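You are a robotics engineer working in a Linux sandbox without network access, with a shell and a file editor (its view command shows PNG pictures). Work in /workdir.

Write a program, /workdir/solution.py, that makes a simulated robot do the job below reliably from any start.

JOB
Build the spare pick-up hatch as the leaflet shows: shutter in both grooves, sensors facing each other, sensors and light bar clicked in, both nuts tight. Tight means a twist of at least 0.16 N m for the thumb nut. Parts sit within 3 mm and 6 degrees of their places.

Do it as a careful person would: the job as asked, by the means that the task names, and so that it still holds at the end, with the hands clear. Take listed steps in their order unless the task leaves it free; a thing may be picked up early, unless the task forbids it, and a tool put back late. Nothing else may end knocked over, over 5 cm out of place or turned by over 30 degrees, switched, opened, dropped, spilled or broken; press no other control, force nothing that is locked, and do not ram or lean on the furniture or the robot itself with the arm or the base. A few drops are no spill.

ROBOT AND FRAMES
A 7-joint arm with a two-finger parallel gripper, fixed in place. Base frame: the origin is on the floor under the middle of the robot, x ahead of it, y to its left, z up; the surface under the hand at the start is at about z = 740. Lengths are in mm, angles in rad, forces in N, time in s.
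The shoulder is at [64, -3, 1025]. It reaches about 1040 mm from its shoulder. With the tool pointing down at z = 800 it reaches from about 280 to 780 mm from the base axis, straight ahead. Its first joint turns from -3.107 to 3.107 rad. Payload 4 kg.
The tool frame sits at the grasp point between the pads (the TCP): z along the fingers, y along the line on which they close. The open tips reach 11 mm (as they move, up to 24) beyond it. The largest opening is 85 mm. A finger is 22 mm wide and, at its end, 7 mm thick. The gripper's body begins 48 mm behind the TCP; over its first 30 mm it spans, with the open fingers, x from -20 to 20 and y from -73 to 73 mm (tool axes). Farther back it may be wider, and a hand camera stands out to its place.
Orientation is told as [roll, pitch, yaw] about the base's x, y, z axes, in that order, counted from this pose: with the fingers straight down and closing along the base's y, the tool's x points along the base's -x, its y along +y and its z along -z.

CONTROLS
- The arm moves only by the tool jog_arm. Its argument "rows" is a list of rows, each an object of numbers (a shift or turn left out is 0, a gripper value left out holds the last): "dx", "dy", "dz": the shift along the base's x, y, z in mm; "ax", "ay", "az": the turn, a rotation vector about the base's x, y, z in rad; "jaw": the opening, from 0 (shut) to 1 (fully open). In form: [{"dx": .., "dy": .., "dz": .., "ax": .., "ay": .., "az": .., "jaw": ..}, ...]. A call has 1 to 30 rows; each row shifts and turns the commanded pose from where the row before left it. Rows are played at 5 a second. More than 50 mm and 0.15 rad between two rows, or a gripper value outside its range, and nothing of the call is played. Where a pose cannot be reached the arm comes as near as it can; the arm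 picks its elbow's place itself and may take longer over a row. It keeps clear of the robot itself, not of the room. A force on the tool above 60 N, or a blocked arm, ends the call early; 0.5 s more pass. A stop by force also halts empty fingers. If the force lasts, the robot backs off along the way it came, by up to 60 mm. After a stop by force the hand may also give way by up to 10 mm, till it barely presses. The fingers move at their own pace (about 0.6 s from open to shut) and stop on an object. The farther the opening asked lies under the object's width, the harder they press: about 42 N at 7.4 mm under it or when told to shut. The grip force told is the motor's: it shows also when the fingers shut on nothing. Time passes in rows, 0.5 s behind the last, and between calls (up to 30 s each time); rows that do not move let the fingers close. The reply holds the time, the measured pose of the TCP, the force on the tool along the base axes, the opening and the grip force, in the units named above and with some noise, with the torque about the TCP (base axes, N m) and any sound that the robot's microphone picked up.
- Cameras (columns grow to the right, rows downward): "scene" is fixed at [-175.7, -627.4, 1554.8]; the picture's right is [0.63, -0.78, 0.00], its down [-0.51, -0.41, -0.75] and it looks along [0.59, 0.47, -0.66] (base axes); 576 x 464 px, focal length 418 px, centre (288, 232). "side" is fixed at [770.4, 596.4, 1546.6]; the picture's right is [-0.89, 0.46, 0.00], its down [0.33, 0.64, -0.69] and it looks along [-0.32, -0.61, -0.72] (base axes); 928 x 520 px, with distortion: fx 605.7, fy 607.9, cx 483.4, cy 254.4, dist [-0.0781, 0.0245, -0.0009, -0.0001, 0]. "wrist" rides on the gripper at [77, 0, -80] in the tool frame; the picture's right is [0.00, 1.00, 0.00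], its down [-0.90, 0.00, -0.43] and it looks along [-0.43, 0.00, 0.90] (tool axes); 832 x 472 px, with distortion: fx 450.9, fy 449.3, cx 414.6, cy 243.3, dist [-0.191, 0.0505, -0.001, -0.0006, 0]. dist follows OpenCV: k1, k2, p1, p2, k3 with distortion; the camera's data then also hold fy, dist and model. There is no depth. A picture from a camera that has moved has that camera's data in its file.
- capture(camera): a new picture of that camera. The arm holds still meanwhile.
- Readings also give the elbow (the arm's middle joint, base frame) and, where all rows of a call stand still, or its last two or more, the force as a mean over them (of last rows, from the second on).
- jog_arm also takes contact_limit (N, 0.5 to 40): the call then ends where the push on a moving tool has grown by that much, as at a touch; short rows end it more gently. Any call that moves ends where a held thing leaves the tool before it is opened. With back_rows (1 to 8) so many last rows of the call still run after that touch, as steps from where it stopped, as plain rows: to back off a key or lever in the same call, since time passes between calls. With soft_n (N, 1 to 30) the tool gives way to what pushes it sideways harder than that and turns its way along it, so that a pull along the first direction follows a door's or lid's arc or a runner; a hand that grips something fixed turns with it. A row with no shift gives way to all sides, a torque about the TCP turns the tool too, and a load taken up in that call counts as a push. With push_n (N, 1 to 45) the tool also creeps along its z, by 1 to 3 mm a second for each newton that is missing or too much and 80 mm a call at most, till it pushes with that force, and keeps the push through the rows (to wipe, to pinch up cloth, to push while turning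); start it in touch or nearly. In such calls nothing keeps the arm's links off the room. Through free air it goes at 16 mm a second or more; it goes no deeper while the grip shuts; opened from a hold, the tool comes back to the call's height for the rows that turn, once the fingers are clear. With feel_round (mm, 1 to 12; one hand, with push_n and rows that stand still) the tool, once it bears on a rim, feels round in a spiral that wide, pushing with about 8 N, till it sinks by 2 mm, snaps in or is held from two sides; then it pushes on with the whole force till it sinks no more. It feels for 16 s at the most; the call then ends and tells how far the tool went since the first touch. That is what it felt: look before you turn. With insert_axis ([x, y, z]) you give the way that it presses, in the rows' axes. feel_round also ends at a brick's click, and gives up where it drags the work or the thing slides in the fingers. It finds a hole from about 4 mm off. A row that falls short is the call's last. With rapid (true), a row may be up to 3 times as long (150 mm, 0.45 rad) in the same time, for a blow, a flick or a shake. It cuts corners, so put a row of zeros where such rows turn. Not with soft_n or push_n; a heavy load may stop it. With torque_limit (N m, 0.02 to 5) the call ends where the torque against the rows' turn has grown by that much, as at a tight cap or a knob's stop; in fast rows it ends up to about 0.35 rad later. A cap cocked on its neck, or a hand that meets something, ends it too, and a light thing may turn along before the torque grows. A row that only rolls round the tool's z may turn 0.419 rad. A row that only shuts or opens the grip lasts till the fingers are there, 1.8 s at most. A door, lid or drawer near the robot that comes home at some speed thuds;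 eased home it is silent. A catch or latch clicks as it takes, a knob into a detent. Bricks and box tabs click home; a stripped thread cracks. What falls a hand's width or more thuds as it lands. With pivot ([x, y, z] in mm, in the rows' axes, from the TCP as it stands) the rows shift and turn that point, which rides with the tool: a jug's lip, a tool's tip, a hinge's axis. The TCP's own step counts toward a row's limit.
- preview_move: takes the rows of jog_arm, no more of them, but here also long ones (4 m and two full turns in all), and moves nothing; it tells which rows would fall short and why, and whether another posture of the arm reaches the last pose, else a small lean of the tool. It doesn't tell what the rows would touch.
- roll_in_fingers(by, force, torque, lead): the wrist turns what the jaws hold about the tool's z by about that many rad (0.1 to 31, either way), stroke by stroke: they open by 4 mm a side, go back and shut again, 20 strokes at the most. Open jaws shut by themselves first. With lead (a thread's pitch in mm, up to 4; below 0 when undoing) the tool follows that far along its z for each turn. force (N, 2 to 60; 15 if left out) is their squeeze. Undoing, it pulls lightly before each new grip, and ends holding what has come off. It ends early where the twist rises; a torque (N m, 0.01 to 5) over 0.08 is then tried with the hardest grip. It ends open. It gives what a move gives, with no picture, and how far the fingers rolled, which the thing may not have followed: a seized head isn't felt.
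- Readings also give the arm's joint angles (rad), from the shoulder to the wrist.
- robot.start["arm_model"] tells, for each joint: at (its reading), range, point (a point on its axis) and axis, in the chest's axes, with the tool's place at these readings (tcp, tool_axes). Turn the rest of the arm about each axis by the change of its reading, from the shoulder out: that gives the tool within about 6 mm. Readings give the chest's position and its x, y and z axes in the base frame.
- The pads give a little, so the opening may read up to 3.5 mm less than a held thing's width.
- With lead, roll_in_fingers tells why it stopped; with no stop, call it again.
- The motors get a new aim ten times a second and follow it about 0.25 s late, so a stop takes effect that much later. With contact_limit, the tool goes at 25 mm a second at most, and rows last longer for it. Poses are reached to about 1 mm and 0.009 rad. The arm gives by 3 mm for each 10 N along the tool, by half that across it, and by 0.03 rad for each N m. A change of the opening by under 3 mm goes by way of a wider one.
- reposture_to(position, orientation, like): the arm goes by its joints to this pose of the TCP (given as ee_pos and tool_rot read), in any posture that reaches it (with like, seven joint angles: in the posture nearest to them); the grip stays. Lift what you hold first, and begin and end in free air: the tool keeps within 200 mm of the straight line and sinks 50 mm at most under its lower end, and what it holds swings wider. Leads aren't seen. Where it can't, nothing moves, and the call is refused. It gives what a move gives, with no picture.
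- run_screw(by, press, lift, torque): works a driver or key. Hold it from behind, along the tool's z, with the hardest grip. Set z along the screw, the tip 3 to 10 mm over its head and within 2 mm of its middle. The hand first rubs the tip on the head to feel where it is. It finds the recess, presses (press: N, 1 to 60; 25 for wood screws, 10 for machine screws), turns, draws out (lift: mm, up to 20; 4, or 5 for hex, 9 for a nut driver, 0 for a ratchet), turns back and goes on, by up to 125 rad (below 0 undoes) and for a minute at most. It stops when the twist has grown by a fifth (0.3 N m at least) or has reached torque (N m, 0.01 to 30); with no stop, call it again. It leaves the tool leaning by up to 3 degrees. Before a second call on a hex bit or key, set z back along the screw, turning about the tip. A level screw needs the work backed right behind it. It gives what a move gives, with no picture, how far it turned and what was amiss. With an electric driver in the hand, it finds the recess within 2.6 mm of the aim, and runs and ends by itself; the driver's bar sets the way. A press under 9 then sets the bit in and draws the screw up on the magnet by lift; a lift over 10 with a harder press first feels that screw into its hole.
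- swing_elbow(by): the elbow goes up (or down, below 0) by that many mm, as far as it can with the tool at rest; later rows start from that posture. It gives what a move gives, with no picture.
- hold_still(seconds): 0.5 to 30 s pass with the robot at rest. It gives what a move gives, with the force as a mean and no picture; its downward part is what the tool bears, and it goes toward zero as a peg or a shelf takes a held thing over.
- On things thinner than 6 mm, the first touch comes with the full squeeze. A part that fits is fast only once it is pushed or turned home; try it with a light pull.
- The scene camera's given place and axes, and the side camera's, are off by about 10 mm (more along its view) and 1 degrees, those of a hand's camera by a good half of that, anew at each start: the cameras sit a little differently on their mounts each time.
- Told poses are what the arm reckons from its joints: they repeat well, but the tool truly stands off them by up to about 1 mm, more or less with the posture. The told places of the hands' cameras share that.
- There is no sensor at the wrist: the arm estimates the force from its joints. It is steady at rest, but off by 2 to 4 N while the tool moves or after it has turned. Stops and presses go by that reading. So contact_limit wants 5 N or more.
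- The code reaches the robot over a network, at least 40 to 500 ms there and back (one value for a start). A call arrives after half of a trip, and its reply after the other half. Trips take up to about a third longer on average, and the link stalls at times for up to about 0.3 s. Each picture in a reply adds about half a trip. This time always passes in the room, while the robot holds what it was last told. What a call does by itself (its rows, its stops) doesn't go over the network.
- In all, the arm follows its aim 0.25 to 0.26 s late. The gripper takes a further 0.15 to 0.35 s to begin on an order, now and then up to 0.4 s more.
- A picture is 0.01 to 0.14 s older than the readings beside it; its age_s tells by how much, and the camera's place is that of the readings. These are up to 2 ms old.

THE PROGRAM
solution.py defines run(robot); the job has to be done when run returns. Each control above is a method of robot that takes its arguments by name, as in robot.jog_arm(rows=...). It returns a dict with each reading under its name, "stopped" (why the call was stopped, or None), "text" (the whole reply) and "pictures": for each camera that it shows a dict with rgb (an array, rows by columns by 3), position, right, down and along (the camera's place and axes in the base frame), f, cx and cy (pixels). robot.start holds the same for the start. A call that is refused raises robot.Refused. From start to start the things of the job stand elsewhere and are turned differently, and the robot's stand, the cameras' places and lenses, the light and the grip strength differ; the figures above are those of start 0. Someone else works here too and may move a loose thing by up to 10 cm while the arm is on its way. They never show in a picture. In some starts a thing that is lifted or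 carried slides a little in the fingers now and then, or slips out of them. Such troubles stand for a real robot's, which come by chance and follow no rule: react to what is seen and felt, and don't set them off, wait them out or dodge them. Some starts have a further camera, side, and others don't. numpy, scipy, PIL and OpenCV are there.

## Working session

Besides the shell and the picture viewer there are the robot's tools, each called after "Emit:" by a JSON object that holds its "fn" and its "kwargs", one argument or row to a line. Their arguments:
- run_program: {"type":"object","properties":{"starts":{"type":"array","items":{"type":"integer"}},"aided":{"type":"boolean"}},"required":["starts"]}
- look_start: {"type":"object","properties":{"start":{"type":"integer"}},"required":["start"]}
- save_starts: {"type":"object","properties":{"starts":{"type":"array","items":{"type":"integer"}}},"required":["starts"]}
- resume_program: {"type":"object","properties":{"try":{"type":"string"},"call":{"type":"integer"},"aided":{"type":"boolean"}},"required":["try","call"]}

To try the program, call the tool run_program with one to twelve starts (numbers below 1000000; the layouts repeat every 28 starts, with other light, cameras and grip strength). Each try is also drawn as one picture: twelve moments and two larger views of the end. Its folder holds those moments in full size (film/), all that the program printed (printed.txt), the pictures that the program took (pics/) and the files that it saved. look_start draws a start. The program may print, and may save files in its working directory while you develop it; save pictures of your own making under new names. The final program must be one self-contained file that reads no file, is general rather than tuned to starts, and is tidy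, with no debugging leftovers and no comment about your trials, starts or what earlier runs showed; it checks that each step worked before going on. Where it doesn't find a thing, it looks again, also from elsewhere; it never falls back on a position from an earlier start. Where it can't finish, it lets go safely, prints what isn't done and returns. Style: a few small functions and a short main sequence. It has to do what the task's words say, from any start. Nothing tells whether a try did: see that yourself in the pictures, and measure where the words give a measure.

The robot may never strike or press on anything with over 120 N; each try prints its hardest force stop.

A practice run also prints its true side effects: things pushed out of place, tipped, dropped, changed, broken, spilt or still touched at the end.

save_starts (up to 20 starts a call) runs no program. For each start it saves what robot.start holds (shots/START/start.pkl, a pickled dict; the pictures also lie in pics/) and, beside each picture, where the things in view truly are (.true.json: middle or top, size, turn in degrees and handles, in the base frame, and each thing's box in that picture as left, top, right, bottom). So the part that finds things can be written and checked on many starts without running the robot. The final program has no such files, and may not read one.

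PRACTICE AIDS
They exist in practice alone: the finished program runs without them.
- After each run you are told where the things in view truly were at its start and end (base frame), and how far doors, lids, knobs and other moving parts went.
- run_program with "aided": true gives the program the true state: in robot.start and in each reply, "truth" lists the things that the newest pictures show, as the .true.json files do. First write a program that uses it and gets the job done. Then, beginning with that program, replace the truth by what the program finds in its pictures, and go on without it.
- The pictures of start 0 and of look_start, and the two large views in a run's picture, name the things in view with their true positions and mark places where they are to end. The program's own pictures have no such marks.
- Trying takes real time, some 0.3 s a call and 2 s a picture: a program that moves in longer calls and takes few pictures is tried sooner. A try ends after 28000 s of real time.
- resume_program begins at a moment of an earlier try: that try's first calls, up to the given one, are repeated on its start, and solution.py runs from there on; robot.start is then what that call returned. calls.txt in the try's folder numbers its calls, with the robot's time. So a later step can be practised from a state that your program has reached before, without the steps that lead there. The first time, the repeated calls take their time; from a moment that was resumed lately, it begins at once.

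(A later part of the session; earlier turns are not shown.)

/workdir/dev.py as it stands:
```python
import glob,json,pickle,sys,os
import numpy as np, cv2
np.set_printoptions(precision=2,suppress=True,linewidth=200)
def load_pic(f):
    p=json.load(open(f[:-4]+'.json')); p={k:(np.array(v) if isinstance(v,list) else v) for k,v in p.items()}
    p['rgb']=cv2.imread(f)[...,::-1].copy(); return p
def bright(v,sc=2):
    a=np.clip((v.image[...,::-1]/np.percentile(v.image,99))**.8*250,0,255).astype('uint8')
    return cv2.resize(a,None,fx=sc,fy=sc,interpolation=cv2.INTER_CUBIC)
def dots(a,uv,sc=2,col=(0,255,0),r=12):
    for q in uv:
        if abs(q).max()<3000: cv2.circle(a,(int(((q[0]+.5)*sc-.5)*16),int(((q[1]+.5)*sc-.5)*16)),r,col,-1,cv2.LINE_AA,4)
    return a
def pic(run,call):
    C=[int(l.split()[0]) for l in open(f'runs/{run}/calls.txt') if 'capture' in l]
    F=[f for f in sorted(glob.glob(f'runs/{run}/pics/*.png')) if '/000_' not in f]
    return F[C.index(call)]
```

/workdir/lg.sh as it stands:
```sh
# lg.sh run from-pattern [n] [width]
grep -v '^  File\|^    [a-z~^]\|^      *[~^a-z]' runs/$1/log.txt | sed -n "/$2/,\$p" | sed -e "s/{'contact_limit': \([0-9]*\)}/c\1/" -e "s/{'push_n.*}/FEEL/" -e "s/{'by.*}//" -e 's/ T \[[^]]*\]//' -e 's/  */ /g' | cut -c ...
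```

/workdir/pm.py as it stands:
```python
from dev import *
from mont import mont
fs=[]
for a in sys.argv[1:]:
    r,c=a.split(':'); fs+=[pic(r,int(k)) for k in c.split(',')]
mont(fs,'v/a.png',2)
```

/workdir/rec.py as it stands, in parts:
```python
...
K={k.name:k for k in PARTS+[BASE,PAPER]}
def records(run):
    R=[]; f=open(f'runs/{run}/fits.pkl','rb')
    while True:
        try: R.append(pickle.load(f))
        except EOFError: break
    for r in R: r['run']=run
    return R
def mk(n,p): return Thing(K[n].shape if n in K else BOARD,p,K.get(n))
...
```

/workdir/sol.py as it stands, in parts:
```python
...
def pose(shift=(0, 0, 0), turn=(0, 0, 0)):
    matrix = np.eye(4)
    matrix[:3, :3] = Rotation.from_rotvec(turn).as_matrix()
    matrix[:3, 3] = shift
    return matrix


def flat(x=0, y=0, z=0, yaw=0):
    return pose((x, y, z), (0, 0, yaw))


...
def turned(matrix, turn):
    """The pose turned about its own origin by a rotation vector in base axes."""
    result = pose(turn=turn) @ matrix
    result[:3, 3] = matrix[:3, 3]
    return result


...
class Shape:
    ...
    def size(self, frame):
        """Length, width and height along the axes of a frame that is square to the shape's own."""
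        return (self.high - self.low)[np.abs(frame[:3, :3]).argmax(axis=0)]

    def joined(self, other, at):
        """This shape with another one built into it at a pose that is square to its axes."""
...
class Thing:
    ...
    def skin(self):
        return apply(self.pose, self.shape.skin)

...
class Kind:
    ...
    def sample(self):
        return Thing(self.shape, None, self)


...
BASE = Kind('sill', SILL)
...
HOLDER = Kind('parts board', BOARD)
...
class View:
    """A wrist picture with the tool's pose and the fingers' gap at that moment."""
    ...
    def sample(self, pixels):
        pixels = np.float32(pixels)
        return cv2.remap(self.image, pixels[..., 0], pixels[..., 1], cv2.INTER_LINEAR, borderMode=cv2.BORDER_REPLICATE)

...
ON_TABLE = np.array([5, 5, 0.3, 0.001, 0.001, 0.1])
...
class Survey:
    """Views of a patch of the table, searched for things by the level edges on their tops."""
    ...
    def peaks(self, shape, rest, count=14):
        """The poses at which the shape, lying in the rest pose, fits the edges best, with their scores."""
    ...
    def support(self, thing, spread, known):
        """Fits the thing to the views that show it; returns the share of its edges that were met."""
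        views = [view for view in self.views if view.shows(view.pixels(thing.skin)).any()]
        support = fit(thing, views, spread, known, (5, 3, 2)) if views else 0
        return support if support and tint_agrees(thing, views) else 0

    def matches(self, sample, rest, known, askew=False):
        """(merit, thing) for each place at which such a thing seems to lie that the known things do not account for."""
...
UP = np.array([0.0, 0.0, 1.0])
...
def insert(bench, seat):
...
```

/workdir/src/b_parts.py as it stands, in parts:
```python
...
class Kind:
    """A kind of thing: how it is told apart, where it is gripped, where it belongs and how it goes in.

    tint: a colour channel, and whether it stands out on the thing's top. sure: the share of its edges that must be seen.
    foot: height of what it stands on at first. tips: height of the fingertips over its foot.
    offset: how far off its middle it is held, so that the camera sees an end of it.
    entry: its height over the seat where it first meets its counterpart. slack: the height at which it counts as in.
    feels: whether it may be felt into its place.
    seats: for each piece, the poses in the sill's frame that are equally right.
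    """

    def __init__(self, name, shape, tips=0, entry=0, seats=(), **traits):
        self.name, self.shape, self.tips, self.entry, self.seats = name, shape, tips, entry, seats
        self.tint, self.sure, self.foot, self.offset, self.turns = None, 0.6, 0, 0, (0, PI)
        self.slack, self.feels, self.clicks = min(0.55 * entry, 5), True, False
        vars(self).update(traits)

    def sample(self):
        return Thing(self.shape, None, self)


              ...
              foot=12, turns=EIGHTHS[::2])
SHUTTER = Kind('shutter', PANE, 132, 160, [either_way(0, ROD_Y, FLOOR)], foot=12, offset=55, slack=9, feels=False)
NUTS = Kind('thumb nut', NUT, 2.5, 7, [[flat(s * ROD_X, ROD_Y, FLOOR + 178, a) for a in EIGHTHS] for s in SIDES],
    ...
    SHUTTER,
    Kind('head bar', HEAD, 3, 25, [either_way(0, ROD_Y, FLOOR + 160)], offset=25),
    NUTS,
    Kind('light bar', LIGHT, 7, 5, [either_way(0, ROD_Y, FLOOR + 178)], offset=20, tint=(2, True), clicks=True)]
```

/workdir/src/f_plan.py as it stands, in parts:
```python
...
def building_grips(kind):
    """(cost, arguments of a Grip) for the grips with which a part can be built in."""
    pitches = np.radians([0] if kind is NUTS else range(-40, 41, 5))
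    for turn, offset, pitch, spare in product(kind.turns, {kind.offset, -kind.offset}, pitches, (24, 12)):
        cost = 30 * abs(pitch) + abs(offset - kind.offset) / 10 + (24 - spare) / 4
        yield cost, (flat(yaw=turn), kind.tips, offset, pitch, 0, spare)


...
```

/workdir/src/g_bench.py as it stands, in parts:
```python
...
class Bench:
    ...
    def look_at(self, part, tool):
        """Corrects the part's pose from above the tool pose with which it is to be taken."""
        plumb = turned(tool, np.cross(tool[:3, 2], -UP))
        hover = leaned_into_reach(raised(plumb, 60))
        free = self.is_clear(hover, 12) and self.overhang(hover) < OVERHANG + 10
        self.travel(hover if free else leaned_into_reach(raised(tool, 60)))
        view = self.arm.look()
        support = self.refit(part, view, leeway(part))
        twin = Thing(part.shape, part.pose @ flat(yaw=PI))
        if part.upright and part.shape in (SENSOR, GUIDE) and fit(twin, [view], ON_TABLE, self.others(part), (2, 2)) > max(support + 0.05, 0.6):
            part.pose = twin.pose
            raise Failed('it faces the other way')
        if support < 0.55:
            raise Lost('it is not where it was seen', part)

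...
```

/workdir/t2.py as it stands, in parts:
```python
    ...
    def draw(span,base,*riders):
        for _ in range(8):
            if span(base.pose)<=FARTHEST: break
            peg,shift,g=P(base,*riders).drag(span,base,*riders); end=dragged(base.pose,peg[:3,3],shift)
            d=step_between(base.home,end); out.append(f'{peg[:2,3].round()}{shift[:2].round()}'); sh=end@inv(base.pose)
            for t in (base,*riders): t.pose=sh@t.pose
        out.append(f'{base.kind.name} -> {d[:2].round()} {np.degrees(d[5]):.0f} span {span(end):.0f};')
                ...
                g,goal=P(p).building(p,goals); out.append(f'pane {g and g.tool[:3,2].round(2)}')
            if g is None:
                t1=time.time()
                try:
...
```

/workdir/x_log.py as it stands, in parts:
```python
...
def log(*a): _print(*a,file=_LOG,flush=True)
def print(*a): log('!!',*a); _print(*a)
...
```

```bash
cd /workdir; sh lg.sh 027_start34 '== door' 70 200 | sed -n '1,70p' | grep -v '^ take' | tail -58; echo ------; sh lg.sh 027_start46 '== shutter' 66 200
```

```text
== door guide [ 191.4 631.4 752.7 -0.3 -0.1 -2439.7] call 121 t 233.9
 #124 fit door guide 0.93 [-0.4 -0.9 -0. -0.4 -0. 6.4] true-est [-0.4 0.2 0.7] tilt 0
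 #128 memo 0.72 270 [ 0.1 -0.1 0.8] true-est [-1.2 -0.7 0.8] tilt 0
 #131 hold [-0. -3.7 -0.2] true-est [-0.1 -1.4 0.4] tilt 0
 #131 fit sill 0.78 [ 0.4 -0.2 0. 0.1 -0.3 1.3] true-est [ 0.4 -0.6 0.2] tilt 0
 #134 hold [-0. -3.7 -0.6] true-est [-0.1 -0.4 0.4] tilt 0
 lower to 171: 171.2 [ -0.4 0.1 171.2 -0.6 0. -1.4] F [-0.9, 0.0, -0.6]
 #137 hold [-0. -3.7 -1.3] true-est [-0. -0.8 0.7] tilt 0
 lower to -3: 0.5 [-0.4 0.5 0.5 -0.7 1.6 -1.2] F [-0.7, -1.0, 1.0]
 #140 fit sill 0.86 [-0.3 -0.4 -0. -0.7 0. -0.6] true-est [ 0.2 -0.3 0.1] tilt 0
 #140 fit door guide 0.88 [-0.1 0.6 0.1 -0. 0.9 -1.6] true-est [ 0.1 -0.6 0.3] tilt 0
 seated [-140.1 65.6 12.7 -0. 0.9 -1.6]
== door guide [ 235.9 554.9 752.7 -0.1 0.2 -2785.4] call 140 t 272.7
 #143 fit door guide 0.93 [-0.1 -0.4 0. -0. -0. -7.8] true-est [ 0. -0.9 0.7] tilt 0
 #147 memo 0.76 280 [ 0.1 -0.1 1.6] true-est [-0.3 -0.9 0.6] tilt 0
 #150 hold [-0. -0. -0.1] true-est [-1.1 -0.2 0.9] tilt 0
 #150 fit sill 0.92 [-1.8 -0.3 0. -0.7 1.3 2.3] true-est [-0. 1.5 0.2] tilt 0
 #153 hold [-0. -0. -0.4] true-est [-0.5 -0. 1.1] tilt 0
 lower to 171: 171.0 [ -0.1 0.2 171. 1.3 -0.1 -2.6] F [0.1, -1.9, -0.2]
 #156 hold [-0. 0.1 -1.3] true-est [-0.4 -0. 0.5] tilt 0
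 lower to -3: 0.5 [-0. 0.5 0.5 4.6 -4.2 -2.7] F [1.0, -1.8, 0.5]
 #159 fit sill 0.89 [ 0.9 0.6 -0.1 -0.3 0.1 -0.7] true-est [-0.6 0.7 0. ] tilt 0
 #159 fit door guide 0.87 [ 0.7 0.2 0.1 -1.1 -1.1 3.8] true-est [-0.7 0.1 0.1] tilt 0
 seated [ 139.3 64.8 12.7 -1.7 1.7 -3137.8]
== shutter [ 270.7 626.1 752.1 24.9 -12.8 -1045.6] call 159 t 307.6
 #162 fit shutter 0.95 [-0.5 0.2 0.1 -0.3 0.1 -1.8] true-est [ 0. -1.1 0.1] tilt 1
 #166 memo 0.86 452 [ 0. -0. 1.7] true-est [-0. -1.1 -0. ] tilt 2
 #170 hold [-0. 0. -0.1] true-est [12.9 0.7 9.5] tilt 11
 #170 fit sill 0.86 [-0.5 0.5 -0.1 0.2 0.8 -0.6] true-est [1.1 1. 0.1] tilt 0
 #173 hold [ 0. 0. -0.1] true-est [22.9 1.1 14.8] tilt 19
 lower to 146: 162.0 [ 2. 0.1 161.6 5. -2.9 -5.4] F [-0.8, 0.0, -0.9]
 #175 hold [ 0. 0.1 -0.1] true-est [22.1 1.5 14.6] tilt 19
 #175 fit sill 0.84 [ 0.6 -0.1 -0.1 0.1 0.4 0.6] true-est [0.6 0.9 0.1] tilt 0
 #178 hold [ 0. 0.1 -0.2] true-est [24.3 1.4 14.9] tilt 21
 lower to 146: 161.1 [ -0.7 -0.7 160.6 -4.5 3.1 3.6] F [-1.3, 0.9, 0.0]
 #180 hold [ 0. 0.1 -0.1] true-est [24.1 1.9 15.3] tilt 21
 #180 fit sill 0.89 [-0.2 0.1 -0.1 0.7 1.1 -1.1] true-est [0.8 1. 0.1] tilt 0
 #183 hold [ 0. 0.1 -0.1] true-est [26.9 1.7 16.3] tilt 21
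 lower to 146: 161.3 [ 1.8 -0. 160.3 -1.2 -7.5 5.2] F [-0.4, 0.9, -0.5]
!! shutter: it does not go into its place
!! Stopped: the arm did not get where it was sent. Not built in: shutter, head bar, thumb nut, thumb nut, light bar
wall 726 sim 359.7 cpu 82 calls 188 pics 54
------
== shutter [ 289.2 546.3 752.7 24.7 -6.2 -491.7] call 199 t 459.8
 take w 10.0 34.0 tool [-55. 0. 156.7] axis [ 0. 0. -1.] wrist [619.64 1.2 1.38]
 #203 fit shutter 0.95 [-0.3 0.2 0. -1. -0.1 -1.2] true-est [0.6 0.8 0.7] tilt 1
 #207 memo 0.90 561 [-0.2 -0. 0.5] true-est [1.2 0.4 0.7] tilt 1
 #211 hold [-0. 0. -0.1] true-est [ 3.8 -1.4 4.5] tilt 3
 #211 fit sill 0.92 [ 1. -0.1 0.1 -0.8 0.9 -1.6] true-est [1.9 0.1 0.5] tilt 0
 #214 hold [-0. 0.1 -0.1] true-est [ 3.8 -0.3 3.7] tilt 3
 lower to 146: 157.8 [ 0.8 -0.5 157.1 -2.1 -5.1 -3.6] F [-0.6, -0.7, -2.5]
 #216 hold [-0. 0.1 -0.2] true-est [ 4. -0.8 4.4] tilt 3
 #216 fit sill 0.91 [-0. -0. -0. -0.1 0.8 -0.3] true-est [1.9 0.1 0.4] tilt 0
 #219 hold [-0. 0.1 -0.3] true-est [ 2.8 -0.5 3.9] tilt 2
 lower to 146: 157.5 [ -0.5 -0.1 157.4 -2.1 -0.8 -2.2] F [-0.4, -2.5, -1.9]
 #221 hold [-0.1 0.1 -0.4] true-est [ 3.2 -0.8 3.5] tilt 2
 #221 fit sill 0.91 [-0.5 0.1 -0. -0.8 1.6 -0.2] true-est [ 1.5 -0. 0.4] tilt 0
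 #224 hold [-0.1 0.1 -0.4] true-est [ 3.3 -0.4 4.2] tilt 3
 lower to 146: 157.4 [ -0.2 -0.5 156.7 -1.6 5.8 -1.9] F [-1.0, 0.1, 0.0]
!! shutter: it does not go into its place
== shutter [ 290.6 546.4 754.5 20.8 -21.9 -487.7] call 231 t 520.6
 take w 10.0 34.0 tool [-55. 0. 156.7] axis [ 0. 0. -1.] wrist [621.6 1.21 1.37]
 #234 fit shutter 1.00 [ 0.1 -0.1 -0. 4.8 -0.1 -4.6] true-est [1.8 0.3 2.5] tilt 2
 #238 memo 0.87 566 [ 0.2 -0. -0.9] true-est [1.7 0.9 2. ] tilt 2
 #242 hold [-0. 0.1 -0.1] true-est [ 1.1 -0.6 2.8] tilt 1
 #242 fit sill 0.92 [ 0.4 -0.5 0. 0.1 -0.9 2.1] true-est [1.6 0.5 0.5] tilt 0
 #245 hold [ 0. 0.1 -0.3] true-est [ 0.8 -0.2 2.4] tilt 1
 lower to 146: 146.0 [ -0.4 -0.1 145.8 -3.4 -1.8 -5.3] F [0.0, -0.2, -3.1]
 #248 hold [ 0. 0.1 -0.3] true-est [ 0.7 -0.2 2. ] tilt 0
 lower to -3: 2.2 [-0.3 -0.1 1.4 -2.4 -5.9 -5.4] F [-1.0, -1.1, -1.1]
 #251 fit sill 0.92 [-0.5 0.4 0. -0. -0.3 -2.4] true-est [1.2 0.1 0.5] tilt 0
 #251 fit shutter 0.82 [-0.1 -0.3 0. 0.5 -0.4 -3.7] true-est [ 1.1 -0.2 0.6] tilt 0
 seated [-0.1 64.7 12.6 0.5 -0.4 -3.7]
== head bar [601.7 65.6 740.6 0. -0. 656.6] call 251 t 555.6
 take w 26.0 50.0 tool [25. 0. 27.2] axis [ 0. 0. -1.] wrist [569.72 0.85 0.51]
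 #254 fit head bar 0.66 [ 0.2 0.1 0. 0. 0. -0.7] true-est [ 0.8 -0.8 1.1] tilt 0
 #258 memo 0.60 1152 [ 0.3 -0. 0. ] true-est [ 0.6 -0.5 1.3] tilt 0
 #261 hold [-0. 0. -0.3] true-est [0.7 0.1 0.5] tilt 0
 #261 fit sill 0.92 [ 0.2 -0.1 0.2 -0.6 -0.3 -0.7] true-est [1.4 0.2 0.7] tilt 0
 #264 hold [-0. -0. -0.4] true-est [ 0.9 -0.6 0.5] tilt 0
 lower to 11: 11.0 [ 0.4 -0.1 10.3 -0.4 4.7 -6.1] F [1.0, -0.8, 0.2]
 #266 hold [-0. -0. -0.5] true-est [ 0.5 -0.8 1. ] tilt 0
 lower to -3: 0.1 [ 0.9 -0.3 -0.2 -0. 2.2 -6.4] F [-0.5, -1.1, 4.1]
 #269 fit sill 0.93 [ 0.1 0.2 0.1 -0.3 0.5 -0.4] true-est [1.6 0. 0.6] tilt 0
 #269 fit head bar 0.53 [ 0.2 -0. -0. 0. 0.3 -5. ] true-est [ 1.5 -0.6 1.1] tilt 0
!! head bar: it does not sit in its place
found again head bar call 276 [464.6 245.5 913.3 -0.3 0.5 816.2] up [0. 0. 1.] askew False [([464.0, 246.0, 924.0], 0, [913.0, 936.0])]
 seated [ -1.7 65.1 172.2 -1.6 -0.5 3140.2]
== thumb nut [ 189.5 409.1 740.9 -0. 0. 1845.6] call 276 t 597.7
 take w 23.8 47.8 tool [ 0. 0. 26.8] axis [ 0. 0. -1.] wrist [432.27 0.53 -0.2 ]
 #279 fit thumb nut 0.93 [ 0.1 0.2 0. 0. 0. -0. ] true-est [ 0.6 -0.6 0.9] tilt 0
 #283 memo 0.72 200 [ 0.4 -0. 0. ] true-est [-0.3 -0.7 0.6] tilt 0
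 #286 hold [-0. 0. 0.1] true-est [-0.5 -0.6 1.2] tilt 0
 #286 fit sill 0.87 [-0.4 -0.5 0.2 -1.2 1. 0.4] true-est [1.3 0.4 0.7] tilt 0
 #289 hold [ 0. -1.4 0.4] true-est [ 0.9 -0.1 -0.9] tilt 0
 lower to -3: 4.3 [ 0.1 -0.4 4.3 -4.2 1.6 1.7] F [-1.6, 0.3, 0.8]
 #290 roll 0 683.9 [562.0, 350.4, 963.3] F [-0.5, 1.8, 2.1] gap 35.1 0.0 fingers rolled: 15.708 strokes: 6
 #291 roll 0 754.9 [561.6, 350.2, 960.6] F [0.0, 1.6, 1.6] gap 35.1 0.1 fingers rolled: 15.708 strokes: 6
 #292 roll 0 793.4 [561.8, 350.2, 960.2] F [-0.6, 0.4, -1.3] gap 34.8 0.1 fingers rolled: 4.189 strokes: 4 stopped: the twist at the wrist rose to the torque asked for
 #294 fit sill 0.87 [-0.2 -0.2 0.2 -0. 0.7 1.5] true-est [ 0.4 -0.1 0.7] tilt 0
 #294 fit thumb nut 0.92 [-0. -1. 0.1 0.2 0.1 0. ] true-est [ 0.3 -0. 1. ] tilt 0
 seated [-143.7 65.7 190.7 0. 0. 0. ]
== thumb nut [497.1 123.1 740.9 -0. -0. 684.8] call 294 t 795.1
 take w 23.8 47.8 tool [ 0. 0. 26.8] axis [ 0. 0. -1.] wrist [457.1 0.59 -0.38]
 #297 fit thumb nut 0.90 [ 0.7 -0.2 0. -0. 0. 0. ] true-est [-0.8 -0.5 0.9] tilt 0
 #301 memo 0.83 236 [ 0.4 -0. -0.1] true-est [-1.1 0. 1. ] tilt 0
 #304 hold [0. 0. 0.2] true-est [-0.5 -1.2 1.2] tilt 0
 #304 fit sill 0.79 [ 0.3 0.1 -0.2 1.5 0.4 5.4] true-est [0.7 0. 3.2] tilt 0
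 #307 hold [ 0.1 -0.5 0.4] true-est [-0.3 -0.9 0.1] tilt 0
```

```bash
cd /workdir && cat mont.py; python pm.py 027_start34:166,170 027_start46:207,211
```

```text
import sys,cv2,numpy as np
def mont(files,out,cols=2,gain=True,crop=None,scale=1):
    ims=[]
    for f in files:
        a=cv2.imread(f) if isinstance(f,str) else f
        if crop: a=a[crop[1]:crop[3],crop[0]:crop[2]]
        if gain: a=np.clip((a/np.percentile(a,99))**0.7*250,0,255).astype('uint8')
        if scale!=1: a=cv2.resize(a,None,fx=scale,fy=scale,interpolation=cv2.INTER_CUBIC if scale>1 else cv2.INTER_AREA)
        ims.append(a)
    h=max(i.shape[0] for i in ims); w=max(i.shape[1] for i in ims)
    rows=(len(ims)+cols-1)//cols
    W=np.zeros((rows*h,cols*w,3),'uint8')
    for k,i in enumerate(ims): W[k//cols*h:k//cols*h+i.shape[0],k%cols*w:k%cols*w+i.shape[1]]=i
    cv2.imwrite(out,W)
if __name__=='__main__':
    mont(sys.argv[3:],sys.argv[1],int(sys.argv[2]))
```

View /workdir/v/a.png

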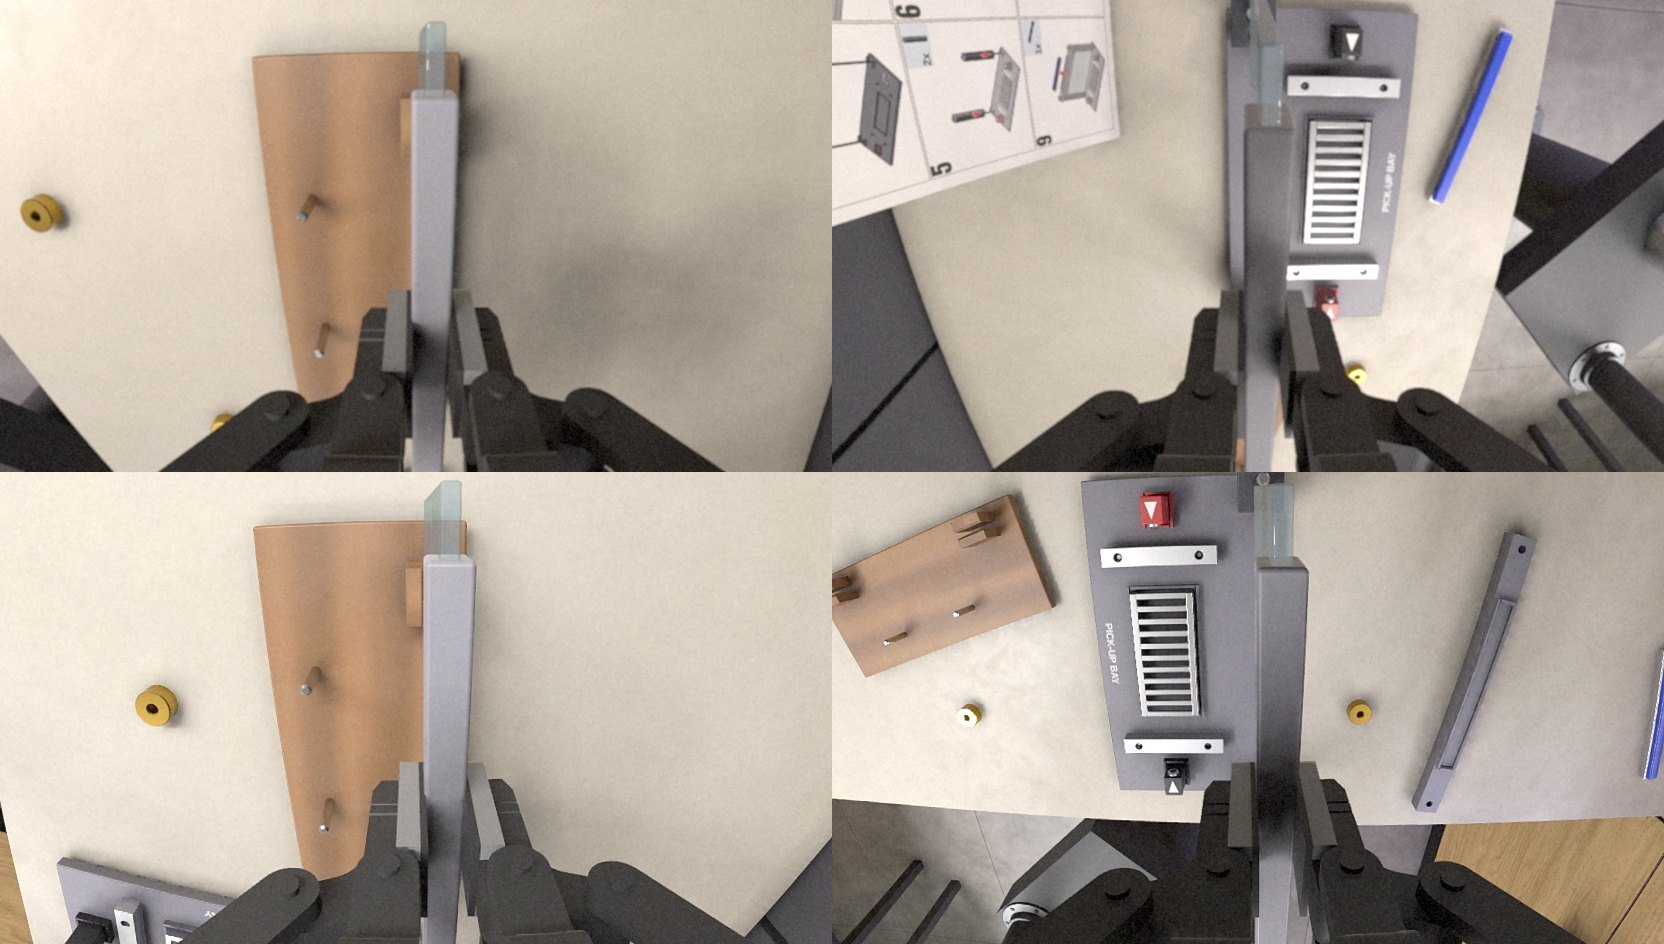

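```bash
cd /workdir && python - <<'E'
import glob,re,collections
S=collections.defaultdict(list)
for f in sorted(glob.glob('runs/0[12]*/log.txt')):
    if int(f[5:8])<16: continue
    part=None; first=False
    for l in open(f):
        m=re.match(r'== ([a-z ]+) \[',l)
        if m: part=m[1]
        if ' memo ' in l: first=True; t0=l.split('tilt')[-1].strip()
        if ' hold ' in l and first and 'tilt' in l:
            first=False; h=re.search(r'hold \[([^\]]*)\]',l)[1].split(); te=re.search(r'true-est \[([^\]]*)\]',l)[1].split()
            S[part].append((f[5:-8].replace('start',''),l.split('tilt')[-1].strip(),float(h[1]),float(te[0]),float(te[2])))
for k,v in S.items():
    print(k,len(v),[x for x in v if x[1] not in('0','None') or abs(x[2])>1 or abs(x[4])>1.8])
E
sh lg.sh 027_start42 '== cup' 60 220 | tail -32; grep -B6 -A6 '^!! door' runs/027_start47/log.txt | cut -c1-250
```

```text
bay grid 21 []
cup rail 40 [('016_1', '1', 0.1, -0.8, -0.0), ('025_1', '1', 0.0, -1.1, 0.3), ('026_9', '1', -0.0, -0.7, 0.2), ('027_32', '1', 0.1, -1.1, 0.9), ('027_34', '0', -1.5, -0.7, 0.4), ('027_46', '0', -1.1, 0.8, 1.4)]
sender 17 [('022_24', '1', 0.0, 0.3, 0.1), ('026_1', '1', 0.0, 1.1, -0.8), ('027_47', '1', 0.0, 0.5, 0.5)]
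receiver 17 [('016_3', '1', 0.0, 1.5, -0.2), ('026_9', '0', -3.6, -0.1, -0.7)]
door guide 34 [('027_34', '0', -3.7, -0.1, 0.4), ('027_36', '1', -0.0, -0.6, 1.5)]
shutter 18 [('027_34', '11', 0.0, 12.9, 9.5), ('027_43', '0', 3.1, -0.4, 3.4), ('027_46', '3', 0.0, 3.8, 4.5), ('027_46', '1', 0.1, 1.1, 2.8), ('027_47', '0', 2.1, 0.6, 2.0), ('027_48', '0', -4.0, 1.3, -4.5)]
head bar 15 [('022_7', '1', -0.1, 1.5, 0.0), ('026_9', '1', 0.1, -0.5, -0.0), ('027_47', '1', -0.1, 0.8, -0.4)]
thumb nut 30 [('022_7', '1', 0.0, 0.4, 0.3), ('026_2', '1', 0.0, 2.4, -1.9), ('027_47', '0', -2.9, 0.1, -0.4)]
light bar 13 [('026_1', '1', 0.1, 0.2, -0.2), ('026_12', '1', 0.0, 0.4, -0.3), ('026_2', '0', 3.5, -0.6, 2.4), ('026_9', '1', 0.0, 0.5, -0.1), ('027_43', '1', 0.0, -0.4, 0.3), ('027_46', '2', 0.1, 0.5, 2.4), ('027_47', '1', 0.1, -0.1, -0.5)]
 #57 fit sill 0.88 [-0.2 0. 0.2 0.1 -0.1 0.6] true-est [0.7 1.3 0.8] tilt 0
 #57 fit cup rail 0.95 [-0.4 -0.5 0.1 0.1 0. 1.8] true-est [0.7 0.5 1.5] tilt 0
 seated [ -92.5 -17.6 12.7 0.1 -0.1 -1568.9]
== cup rail [761.8 241.7 740.8 -0. 0.1 683.9] call 57 t 147.5
 take w 16.0 40.0 tool [-1.7 0. 29.5] axis [ 0.09 0. -1. ] wrist [717.49 1.31 0.37]
 #61 fit cup rail 0.91 [ 0.7 -0.3 -0. -0. -0.1 -0.8] true-est [ 0.1 -1.2 1.3] tilt 0
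 #65 memo 0.90 425 [ 0.2 0. -0.2] true-est [ 0.6 -0.9 1.4] tilt 0
 #67 jog_ 30 172.2 [758.2, 243.0, 978.6] F [0.0, 0.4, -1.1] gap 0.0 25.2 heard: thud stopped in row 10: the held thing left the tool
!! cup rail: stopped in row 10: the held thing left the tool; the commanded pose is now the measured one
found again cup rail call 75 [ 759.2 273.9 740.8 0. 0. 2793.6] up [0. 0. 1.] askew False [([515.0, 426.0, 760.0], 0, [753.0, 768.0]), ([759.0, 276.0, 747.0], 180, [740.0, 755.0])]
== cup rail [ 759.2 273.9 740.8 0. 0. 2793.6] call 75 t 187.8
 take w 16.0 40.0 tool [ 3.3 -0. 30.2] axis [-0.17 0. -0.98] wrist [710.95 1.22 -0.81]
 #79 fit cup rail 0.99 [ 0.2 -0.1 -0. -0. 0.1 -1.9] true-est [-0.8 -1.7 1.3] tilt 180
 #83 memo 0.87 385 [ 0.2 -0. -0.2] true-est [-0.8 -0.9 0.1] tilt 180
 #85 jog_ 30 230.1 [452.5, 330.5, 1000.8] F [0.9, -1.4, 0.7] gap 0.0 25.7 heard: thud
 #86 jog_ 19 231.1 [453.2, 330.8, 1000.5] F [2.8, -2.5, 0.7] gap 0.0 25.9 stopped in row 1: the held thing left the tool
!! cup rail: stopped in row 1: the held thing left the tool; the commanded pose is now the measured one
found again cup rail call 94 [ 315.2 554.7 790.8 -597. 1487.1 597. ] up [-1. -0. -0.] askew False [([515.0, 426.0, 760.0], 0, [753.0, 768.0]), ([567.0, 247.0, 748.0], 90, [740.0, 756.0])]
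== cup rail [ 315.2 554.7 790.8 -597. 1487.1 597. ] call 94 t 244.4
 fetch to [ 250. 487.5 790.8 1209.2 1209.2 -1209.2]
 take w 15.0 39.0 tool [-46.9 -3.3 7.5] axis [0.94 0.34 0. ] wrist [595.86 0.98 -1.54]
 #98 fit cup rail 0.46 [ -0. -7. 5. 112.1 -0.1 -0. ] true-est [220.6 -42.4 -46.8] tilt 0
!! cup rail: it is not where it was seen
found again cup rail call 106 [ 211.6 711.8 755.7 -2.9 -4. 2227.3] up [0. 0. 1.] askew True [([515.0, 426.0, 760.0], 0, [753.0, 768.0]), ([567.0, 247.0, 748.0], 90, [740.0, 756.0])]
== cup rail [ 211.6 711.8 755.7 -2.9 -4. 2227.3] call 106 t 296.7
!! cup rail: there is no way to take it
== cup rail [ 211.6 711.8 755.7 -2.9 -4. 2227.3] call 107 t 319.0
!! cup rail: there is no way to take it
== cup rail [ 211.6 711.8 755.7 -2.9 -4. 2227.3] call 108 t 326.4
!! cup rail: there is no way to take it
!! Stopped: the cup rail could not be put in its place. Not built in: cup rail, sender, receiver, door guide, door guide, shutter, head bar, thumb nut, thumb nut, light bar
wall 629 sim 335.8 cpu 137 calls 110 pics 33
  seated [-138.6   64.4   12.7   -0.9    0.3   -8. ]
== door guide [  256.9   575.6   751.8     0.6    -0.4 -1853. ] call 152 t 335.9
  take w 26.0 50.0 tool [  0.    0.  154.2] axis [ 0.  0. -1.] wrist [637.38   1.26  -1.52]
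  #155 fit door guide 1.00 [-0.2 -0.7  0.1  0.   0.3  2.8] true-est [ 0.7 -0.3 -0.1] tilt 0
  #159 memo 0.86 255 [-0.2  0.  -0.4] true-est [ 1.2  0.4 -0. ] tilt 0
   #161 jog_ 23  356.9 [280.2, 249.9, 1102.9] F [0.4, -1.8, 0.3] T [0.24, 0.13, 0.09] gap 0.0 27.8 heard: thud stopped in row 23: the held thing left the tool
!! door guide: stopped in row 23: the held thing left the tool; the commanded pose is now the measured one
found again door guide call 169 [  243.9   342.1   752.6 -1901.5  -551.4 -1901.6] up [1. 0. 0.] askew False [([311.0, 385.0, 753.0], 90, [740.0, 766.0]), ([513.0, 95.0, 833.0], 0, [753.0, 913.0])]
== door guide [  243.9   342.1   752.6 -1901.5  -551.4 -1901.6] call 169 t 371.0
  fetch to [ 280.   390.   739.9    0.     0.  2356.2]
  take w 24.0 48.0 tool [ 15.7   0.  152.9] axis [-0.82  0.   -0.57] wrist [695.47   1.77  -0.26]
  #173 fit door guide 0.96 [ 0.1 -0.9 -1.2 -2.5  0.1 -0. ] true-est [ 0.8  0.3 -0.3] tilt 90
  #178 memo 0.72 236 [-0.2  0.3  1.4] true-est [ 1.3 -0.1 -0.5] tilt 90
```

```bash
cd /workdir && grep capture runs/027_start42/calls.txt | tail -9; python pm.py 027_start42:89,91,94,98 2>&1 | tail -1; cat rec.py | head -40
```

```text
79 214.5 s capture
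83 220.8 s capture
90 238.5 s capture
92 241.9 s capture
94 244.7 s capture
98 276.5 s capture
102 290.1 s capture
104 294.0 s capture
106 297.0 s capture
ValueError: 89 is not in list
from dev import *
from sol import *
import sol
K={k.name:k for k in PARTS+[BASE,PAPER]}
def records(run):
    R=[]; f=open(f'runs/{run}/fits.pkl','rb')
    while True:
        try: R.append(pickle.load(f))
        except EOFError: break
    for r in R: r['run']=run
    return R
def mk(n,p): return Thing(K[n].shape if n in K else BOARD,p,K.get(n))
_V={}
def view(r):
    View.mount=r['mount']; k=r['run'],r['call']
    if k not in _V:
        if len(_V)>40: _V.clear()
        _V[k]=View(load_pic(pic(*k)),r['gap'])
    return _V[k]
def others(r): return [mk(n,p) for n,p in r['others']]
def show(T): return np.r_[T[:3,3],Rotation.from_matrix(T[:3,:3]).as_rotvec()*1000].round(1)
def holds(run):
    S=[]; R=records(run)
    for i,r in enumerate(R):
        if r['held']:
            if not S or not np.array_equal(S[-1][-1]['grip'],r['grip']) or (not R[i-1]['held'] and R[i-1]['name']==r['name']): S.append([])
            S[-1].append(r)
    return S
def draw(r,at,sc=2,aloft=None):
    v=view(r); a=bright(v,sc); t=mk(r['name'],at)
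    return dots(a,v.trace(at,v.clear_edges(t,others(r),r['held']))[0],sc,r=8*sc)
```

```bash
cd /workdir && python pm.py 027_start42:90,92,94,106
```

```text
(no output)
```

View /workdir/v/a.png

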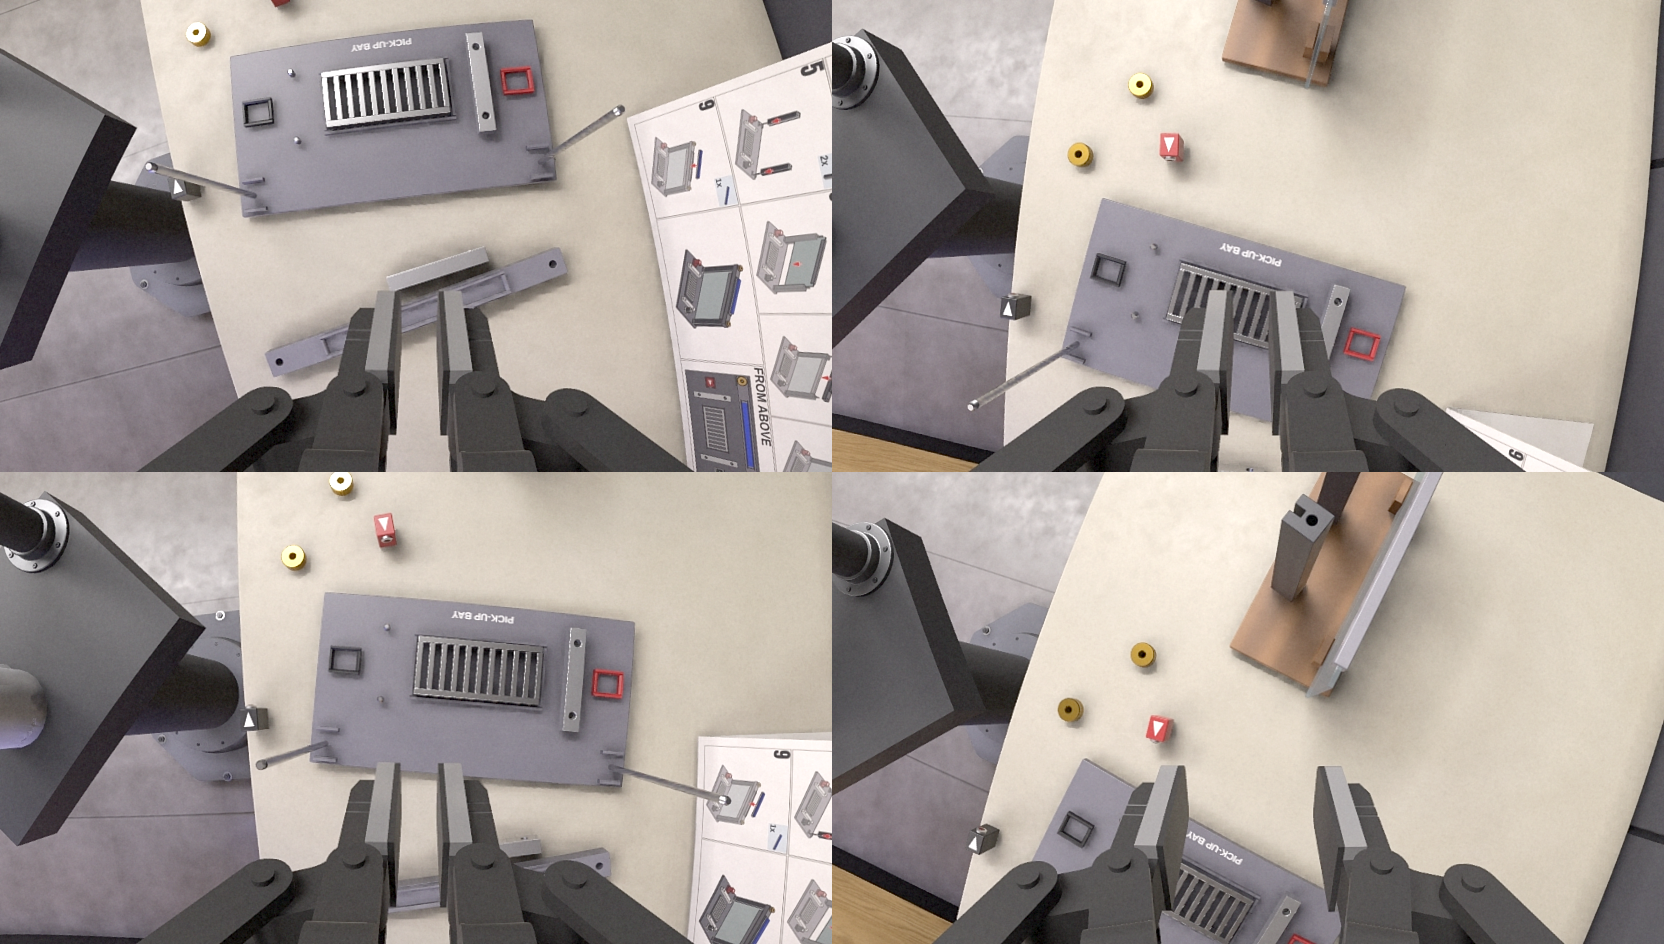

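```bash
cd /workdir && cat > fs.py <<'E'
from rec import *
import time
K['parts board']=HOLDER
def state(run,call):
    r=[x for x in records(run) if x['call']<call][-1]; View.mount=r['mount']
    known=[mk(n,p) for n,p in r['others']]+([mk(r['name'],r['new'])] if r['name']=='sill' else [])
    sill=[t for t in known if t.kind is BASE][0]
    for n,at in r['seated']: sill.shape=sill.shape.joined(K[n].shape,at)
    return r,known,sill
def gaps(run):
    G={}; g=85
    for l in open(f'runs/{run}/all.txt'):
        g=float(l.split(' gap ')[1].split()[0]); G[int(l.split()[0])]=g
    return G
def views(run,calls):
    G=gaps(run); return [View(load_pic(pic(run,c)),G[max(k for k in G if k<c)]) for c in calls]
def captures(run): return [int(l.split()[0]) for l in open(f'runs/{run}/calls.txt') if 'capture' in l]
E
cat > t20.py <<'E'
from fs import *
run='027_start42'
r,known,sill=state(run,90); print([t.kind.name for t in known])
old=views(run,captures(run)[:9])
for calls,near in (((90,92,94),(453,330)),((102,104,106),(315,554))):
    V=views(run,calls); near=np.array(near); S=Survey(V,sill.pose[2,3],near-280,near+280); sample=K['cup rail'].sample(); O=Survey(old,sill.pose[2,3],near-280,near+280)
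    t=time.time(); out=[]
    for face,h in product(sample.shape.faces,(0,8,15)):
        _,w,tall=sample.shape.size(face)
        if tall<2*w or not h:
            for m,th in S.matches(sample,flat(z=h)@inv(face),known,h>0): out.append((round(m,3),h,face[:3,2],th.skin.mean(0).round(),round(S.support(copy(th),ON_TABLE*.01,known),2),round(O.support(copy(th),ON_TABLE*.01,known),2)))
    print(time.time()-t)
    for o in sorted(out,key=lambda o:-o[0])[:12]: print(*o)
    print([ (round(s,2),p[:2,3].round()) for s,p in S.peaks(sample.shape,inv(sample.shape.faces[1]))])
E
timeout 500 python t20.py
```

```text
['sill', 'leaflet', 'head bar', 'door guide', 'door guide', 'parts board', 'shutter', 'light bar', 'sender', 'receiver', 'thumb nut', 'thumb nut']
14.0003662109375
0.135 0 [-1. -0. -0.] [320. 560. 791.] 0.67 0.29
0.131 0 [1. 0. 0.] [320. 560. 791.] 0.66 0.3
0.107 0 [-0. -1. -0.] [654. 264. 749.] 0.62 0.3
0.098 15 [0. 1. 0.] [649. 262. 764.] 0.62 0.34
[(np.float32(0.49), array([510., 424.])), (np.float32(0.37), array([488., 425.])), (np.float32(0.36), array([468., 413.])), (np.float32(0.36), array([501., 436.])), (np.float32(0.35), array([649., 269.])), (np.float32(0.34), array([588., 349.])), (np.float32(0.33), array([303., 293.])), (np.float32(0.32), array([441., 344.])), (np.float32(0.32), array([445., 400.])), (np.float32(0.32), array([267., 539.])), (np.float32(0.32), array([458., 403.])), (np.float32(0.31), array([582., 359.])), (np.float32(0.31), array([388., 413.])), (np.float32(0.31), array([378., 347.]))]
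16.336344718933105
0.228 15 [0. 0. 1.] [221. 699. 763.] 1.0 0
0.227 15 [0. 0. 1.] [212. 711. 763.] 1.0 0
0.226 15 [0. 0. 1.] [217. 705. 763.] 1.0 0
0.216 15 [0. 1. 0.] [189. 743. 764.] 1.0 0
0.216 15 [-0. -1. -0.] [189. 743. 764.] 1.0 0
0.215 15 [0. 1. 0.] [212. 711. 764.] 1.0 0
0.215 15 [0. 1. 0.] [221. 699. 764.] 1.0 0
0.215 15 [-0. -1. -0.] [212. 712. 764.] 1.0 0
0.215 15 [-0. -1. -0.] [221. 699. 764.] 1.0 0
0.207 15 [-0. -0. -1.] [221. 699. 763.] 1.0 0
0.182 15 [0. 0. 1.] [198. 730. 763.] 0.93 0
0.165 15 [-0. -0. -1.] [198. 730. 763.] 0.93 0
[(np.float32(0.47), array([512., 417.])), (np.float32(0.38), array([123., 740.])), (np.float32(0.36), array([486., 426.])), (np.float32(0.35), array([286., 610.])), (np.float32(0.35), array([498., 435.])), (np.float32(0.33), array([500., 406.])), (np.float32(0.33), array([504., 400.])), (np.float32(0.33), array([263., 640.])), (np.float32(0.33), array([527., 423.])), (np.float32(0.32), array([219., 696.])), (np.float32(0.32), array([215., 702.])), (np.float32(0.32), array([179., 748.])), (np.float32(0.32), array([210., 708.])), (np.float32(0.31), array([189., 735.]))]
```

```bash
cd /workdir && cp -r src src_v27 && python - <<'E'
def sub(p,*pairs):
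    s=open(p).read()
    for a,b in zip(pairs[::2],pairs[1::2]):
        assert s.count(a)==1,(p,a,s.count(a)); s=s.replace(a,b)
    open(p,'w').write(s)
sub('src/b_parts.py',"    offset: how far off its middle it is held, so that the camera sees an end of it.\n","    peek: how far off its middle the hand hovers, so that the camera sees an end of it.\n",
"self.foot, self.offset, self.turns","self.foot, self.peek, self.turns","offset=55","peek=55","offset=25","peek=25","offset=20","peek=20")
sub('src/f_plan.py',"""    \"\"\"(cost, arguments of a Grip) for the grips with which a part can be built in.\"\"\"
""","""    \"\"\"(cost, arguments of a Grip) for the grips with which a part can be built in. Off its middle, it may swivel.\"\"\"
""","""    for turn, offset, pitch, spare in product(kind.turns, {kind.offset, -kind.offset}, pitches, (24, 12)):
        cost = 30 * abs(pitch) + abs(offset - kind.offset) / 10 + (24 - spare) / 4
""","""    offsets = {share * kind.peek for share in (0, -0.5, 0.5, -1, 1)}
    for turn, offset, pitch, spare in product(kind.turns, offsets, pitches, (24, 12)):
        cost = 30 * abs(pitch) + abs(offset) + (24 - spare) / 4
""")
sub('src/g_bench.py',"""        plumb = turned(tool, np.cross(tool[:3, 2], -UP))
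""","""        plumb = turned(tool, np.cross(tool[:3, 2], -UP)) @ flat(part.kind.peek)
""")
E
cat > ed.py <<'E'
def sub(p,*pairs):
    s=open(p).read()
    for a,b in zip(pairs[::2],pairs[1::2]):
        assert s.count(a)==1,(p,a,s.count(a)); s=s.replace(a,b)
    open(p,'w').write(s)
E
python - <<'E'
import sys; sys.path.insert(0,'/workdir')
from ed import sub
sub('/workdir/t2.py',"""            if g is None:
                t1""","""            if g and k.peek and (abs(g.pinch[0,3])>0 or abs(g.tool[0,2])>.2): out.append(f'{k.name}:off{g.pinch[0,3]:.0f},pitch{g.tool[0,2]:.2f}')
            if g is None:
                t1""","out.append(f'{peg[:2,3].round()}{shift[:2].round()}'); ","")
E
sh mk.sh; timeout 560 python t2.py $(seq 0 27)
```

```text
0 1s span 724
1 3s span 633 sender:fetch(2s,427mm,[-0.   -0.17 -0.98])
2 8s span 611 head bar:fetch(5s,20mm,[ 0.    0.17 -0.98])
3 4s span 635 parts board -> [-18. -18.] -5 span 723; pane [-0.34  0.   -0.94] shutter:off0,pitch-0.34
4 1s span 647
5 1s span 716 shutter:off0,pitch-0.34
6 1s span 630
7 1s span 697
8 1s span 644 light bar:off0,pitch-0.42
9 6s span 580 sender:fetch(4s,60mm,[ 0.  0. -1.]) head bar:off0,pitch0.26 thumb nut:fetch(1s,333mm,[-0.   -0.17 -0.98])
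10 1s span 706 thumb nut:fetch(0s,386mm,[ 0.5  -0.   -0.87])
11 1s span 605 thumb nut:fetch(1s,295mm,[-0.   -0.17 -0.98])
12 2s span 762 sill -> [-35. -16.] -8 span 723;
13 1s span 567
14 1s span 719
15 1s span 491
16 1s span 718
17 2s span 745 sill -> [-14. -14.] -4 span 724; shutter:off55,pitch0.50
18 2s span 666 sender:fetch(2s,208mm,[ 0.  0. -1.])
19 1s span 533
20 1s span 602
21 1s span 503
22 1s span 695
23 1s span 486
24 6s span 771 sill -> [-18. -21.] 13 span 723; cup rail:fetch(1s,242mm,[ 0.5   0.08 -0.86]) head bar:fetch(2s,115mm,[-0.5  -0.22 -0.84])
25 2s span 515 sender:fetch(1s,76mm,[ 0.    0.17 -0.98]) head bar:off0,pitch0.64
26 1s span 458
27 1s span 649
```

```bash
cd /workdir && cp sol.py /tmp/sol_keep.py && sed -i 's/for share in (0, -0.5, 0.5, -1, 1)}/for share in (0,)}/' sol.py && timeout 300 python t2.py 17 3 5; cp /tmp/sol_keep.py sol.py;  sed -i 's/for share in (0, -0.5, 0.5, -1, 1)}/for share in (0, -0.5, 0.5)}/' sol.py && timeout 300 python t2.py 17; cp /tmp/sol_keep.py sol.py
```

```text
17 2s span 745 sill -> [-14. -14.] -4 span 724; parts board -> [ 1. -8.] 2 span 722; pane [ 0.  0. -1.]
3 3s span 635 parts board -> [-18. -18.] -5 span 723; pane [-0.34  0.   -0.94] shutter:off0,pitch-0.34
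5 1s span 716 shutter:off0,pitch-0.34
17 2s span 745 sill -> [-14. -14.] -4 span 724; parts board -> [ 1. -8.] 2 span 722; pane [ 0.  0. -1.]
```

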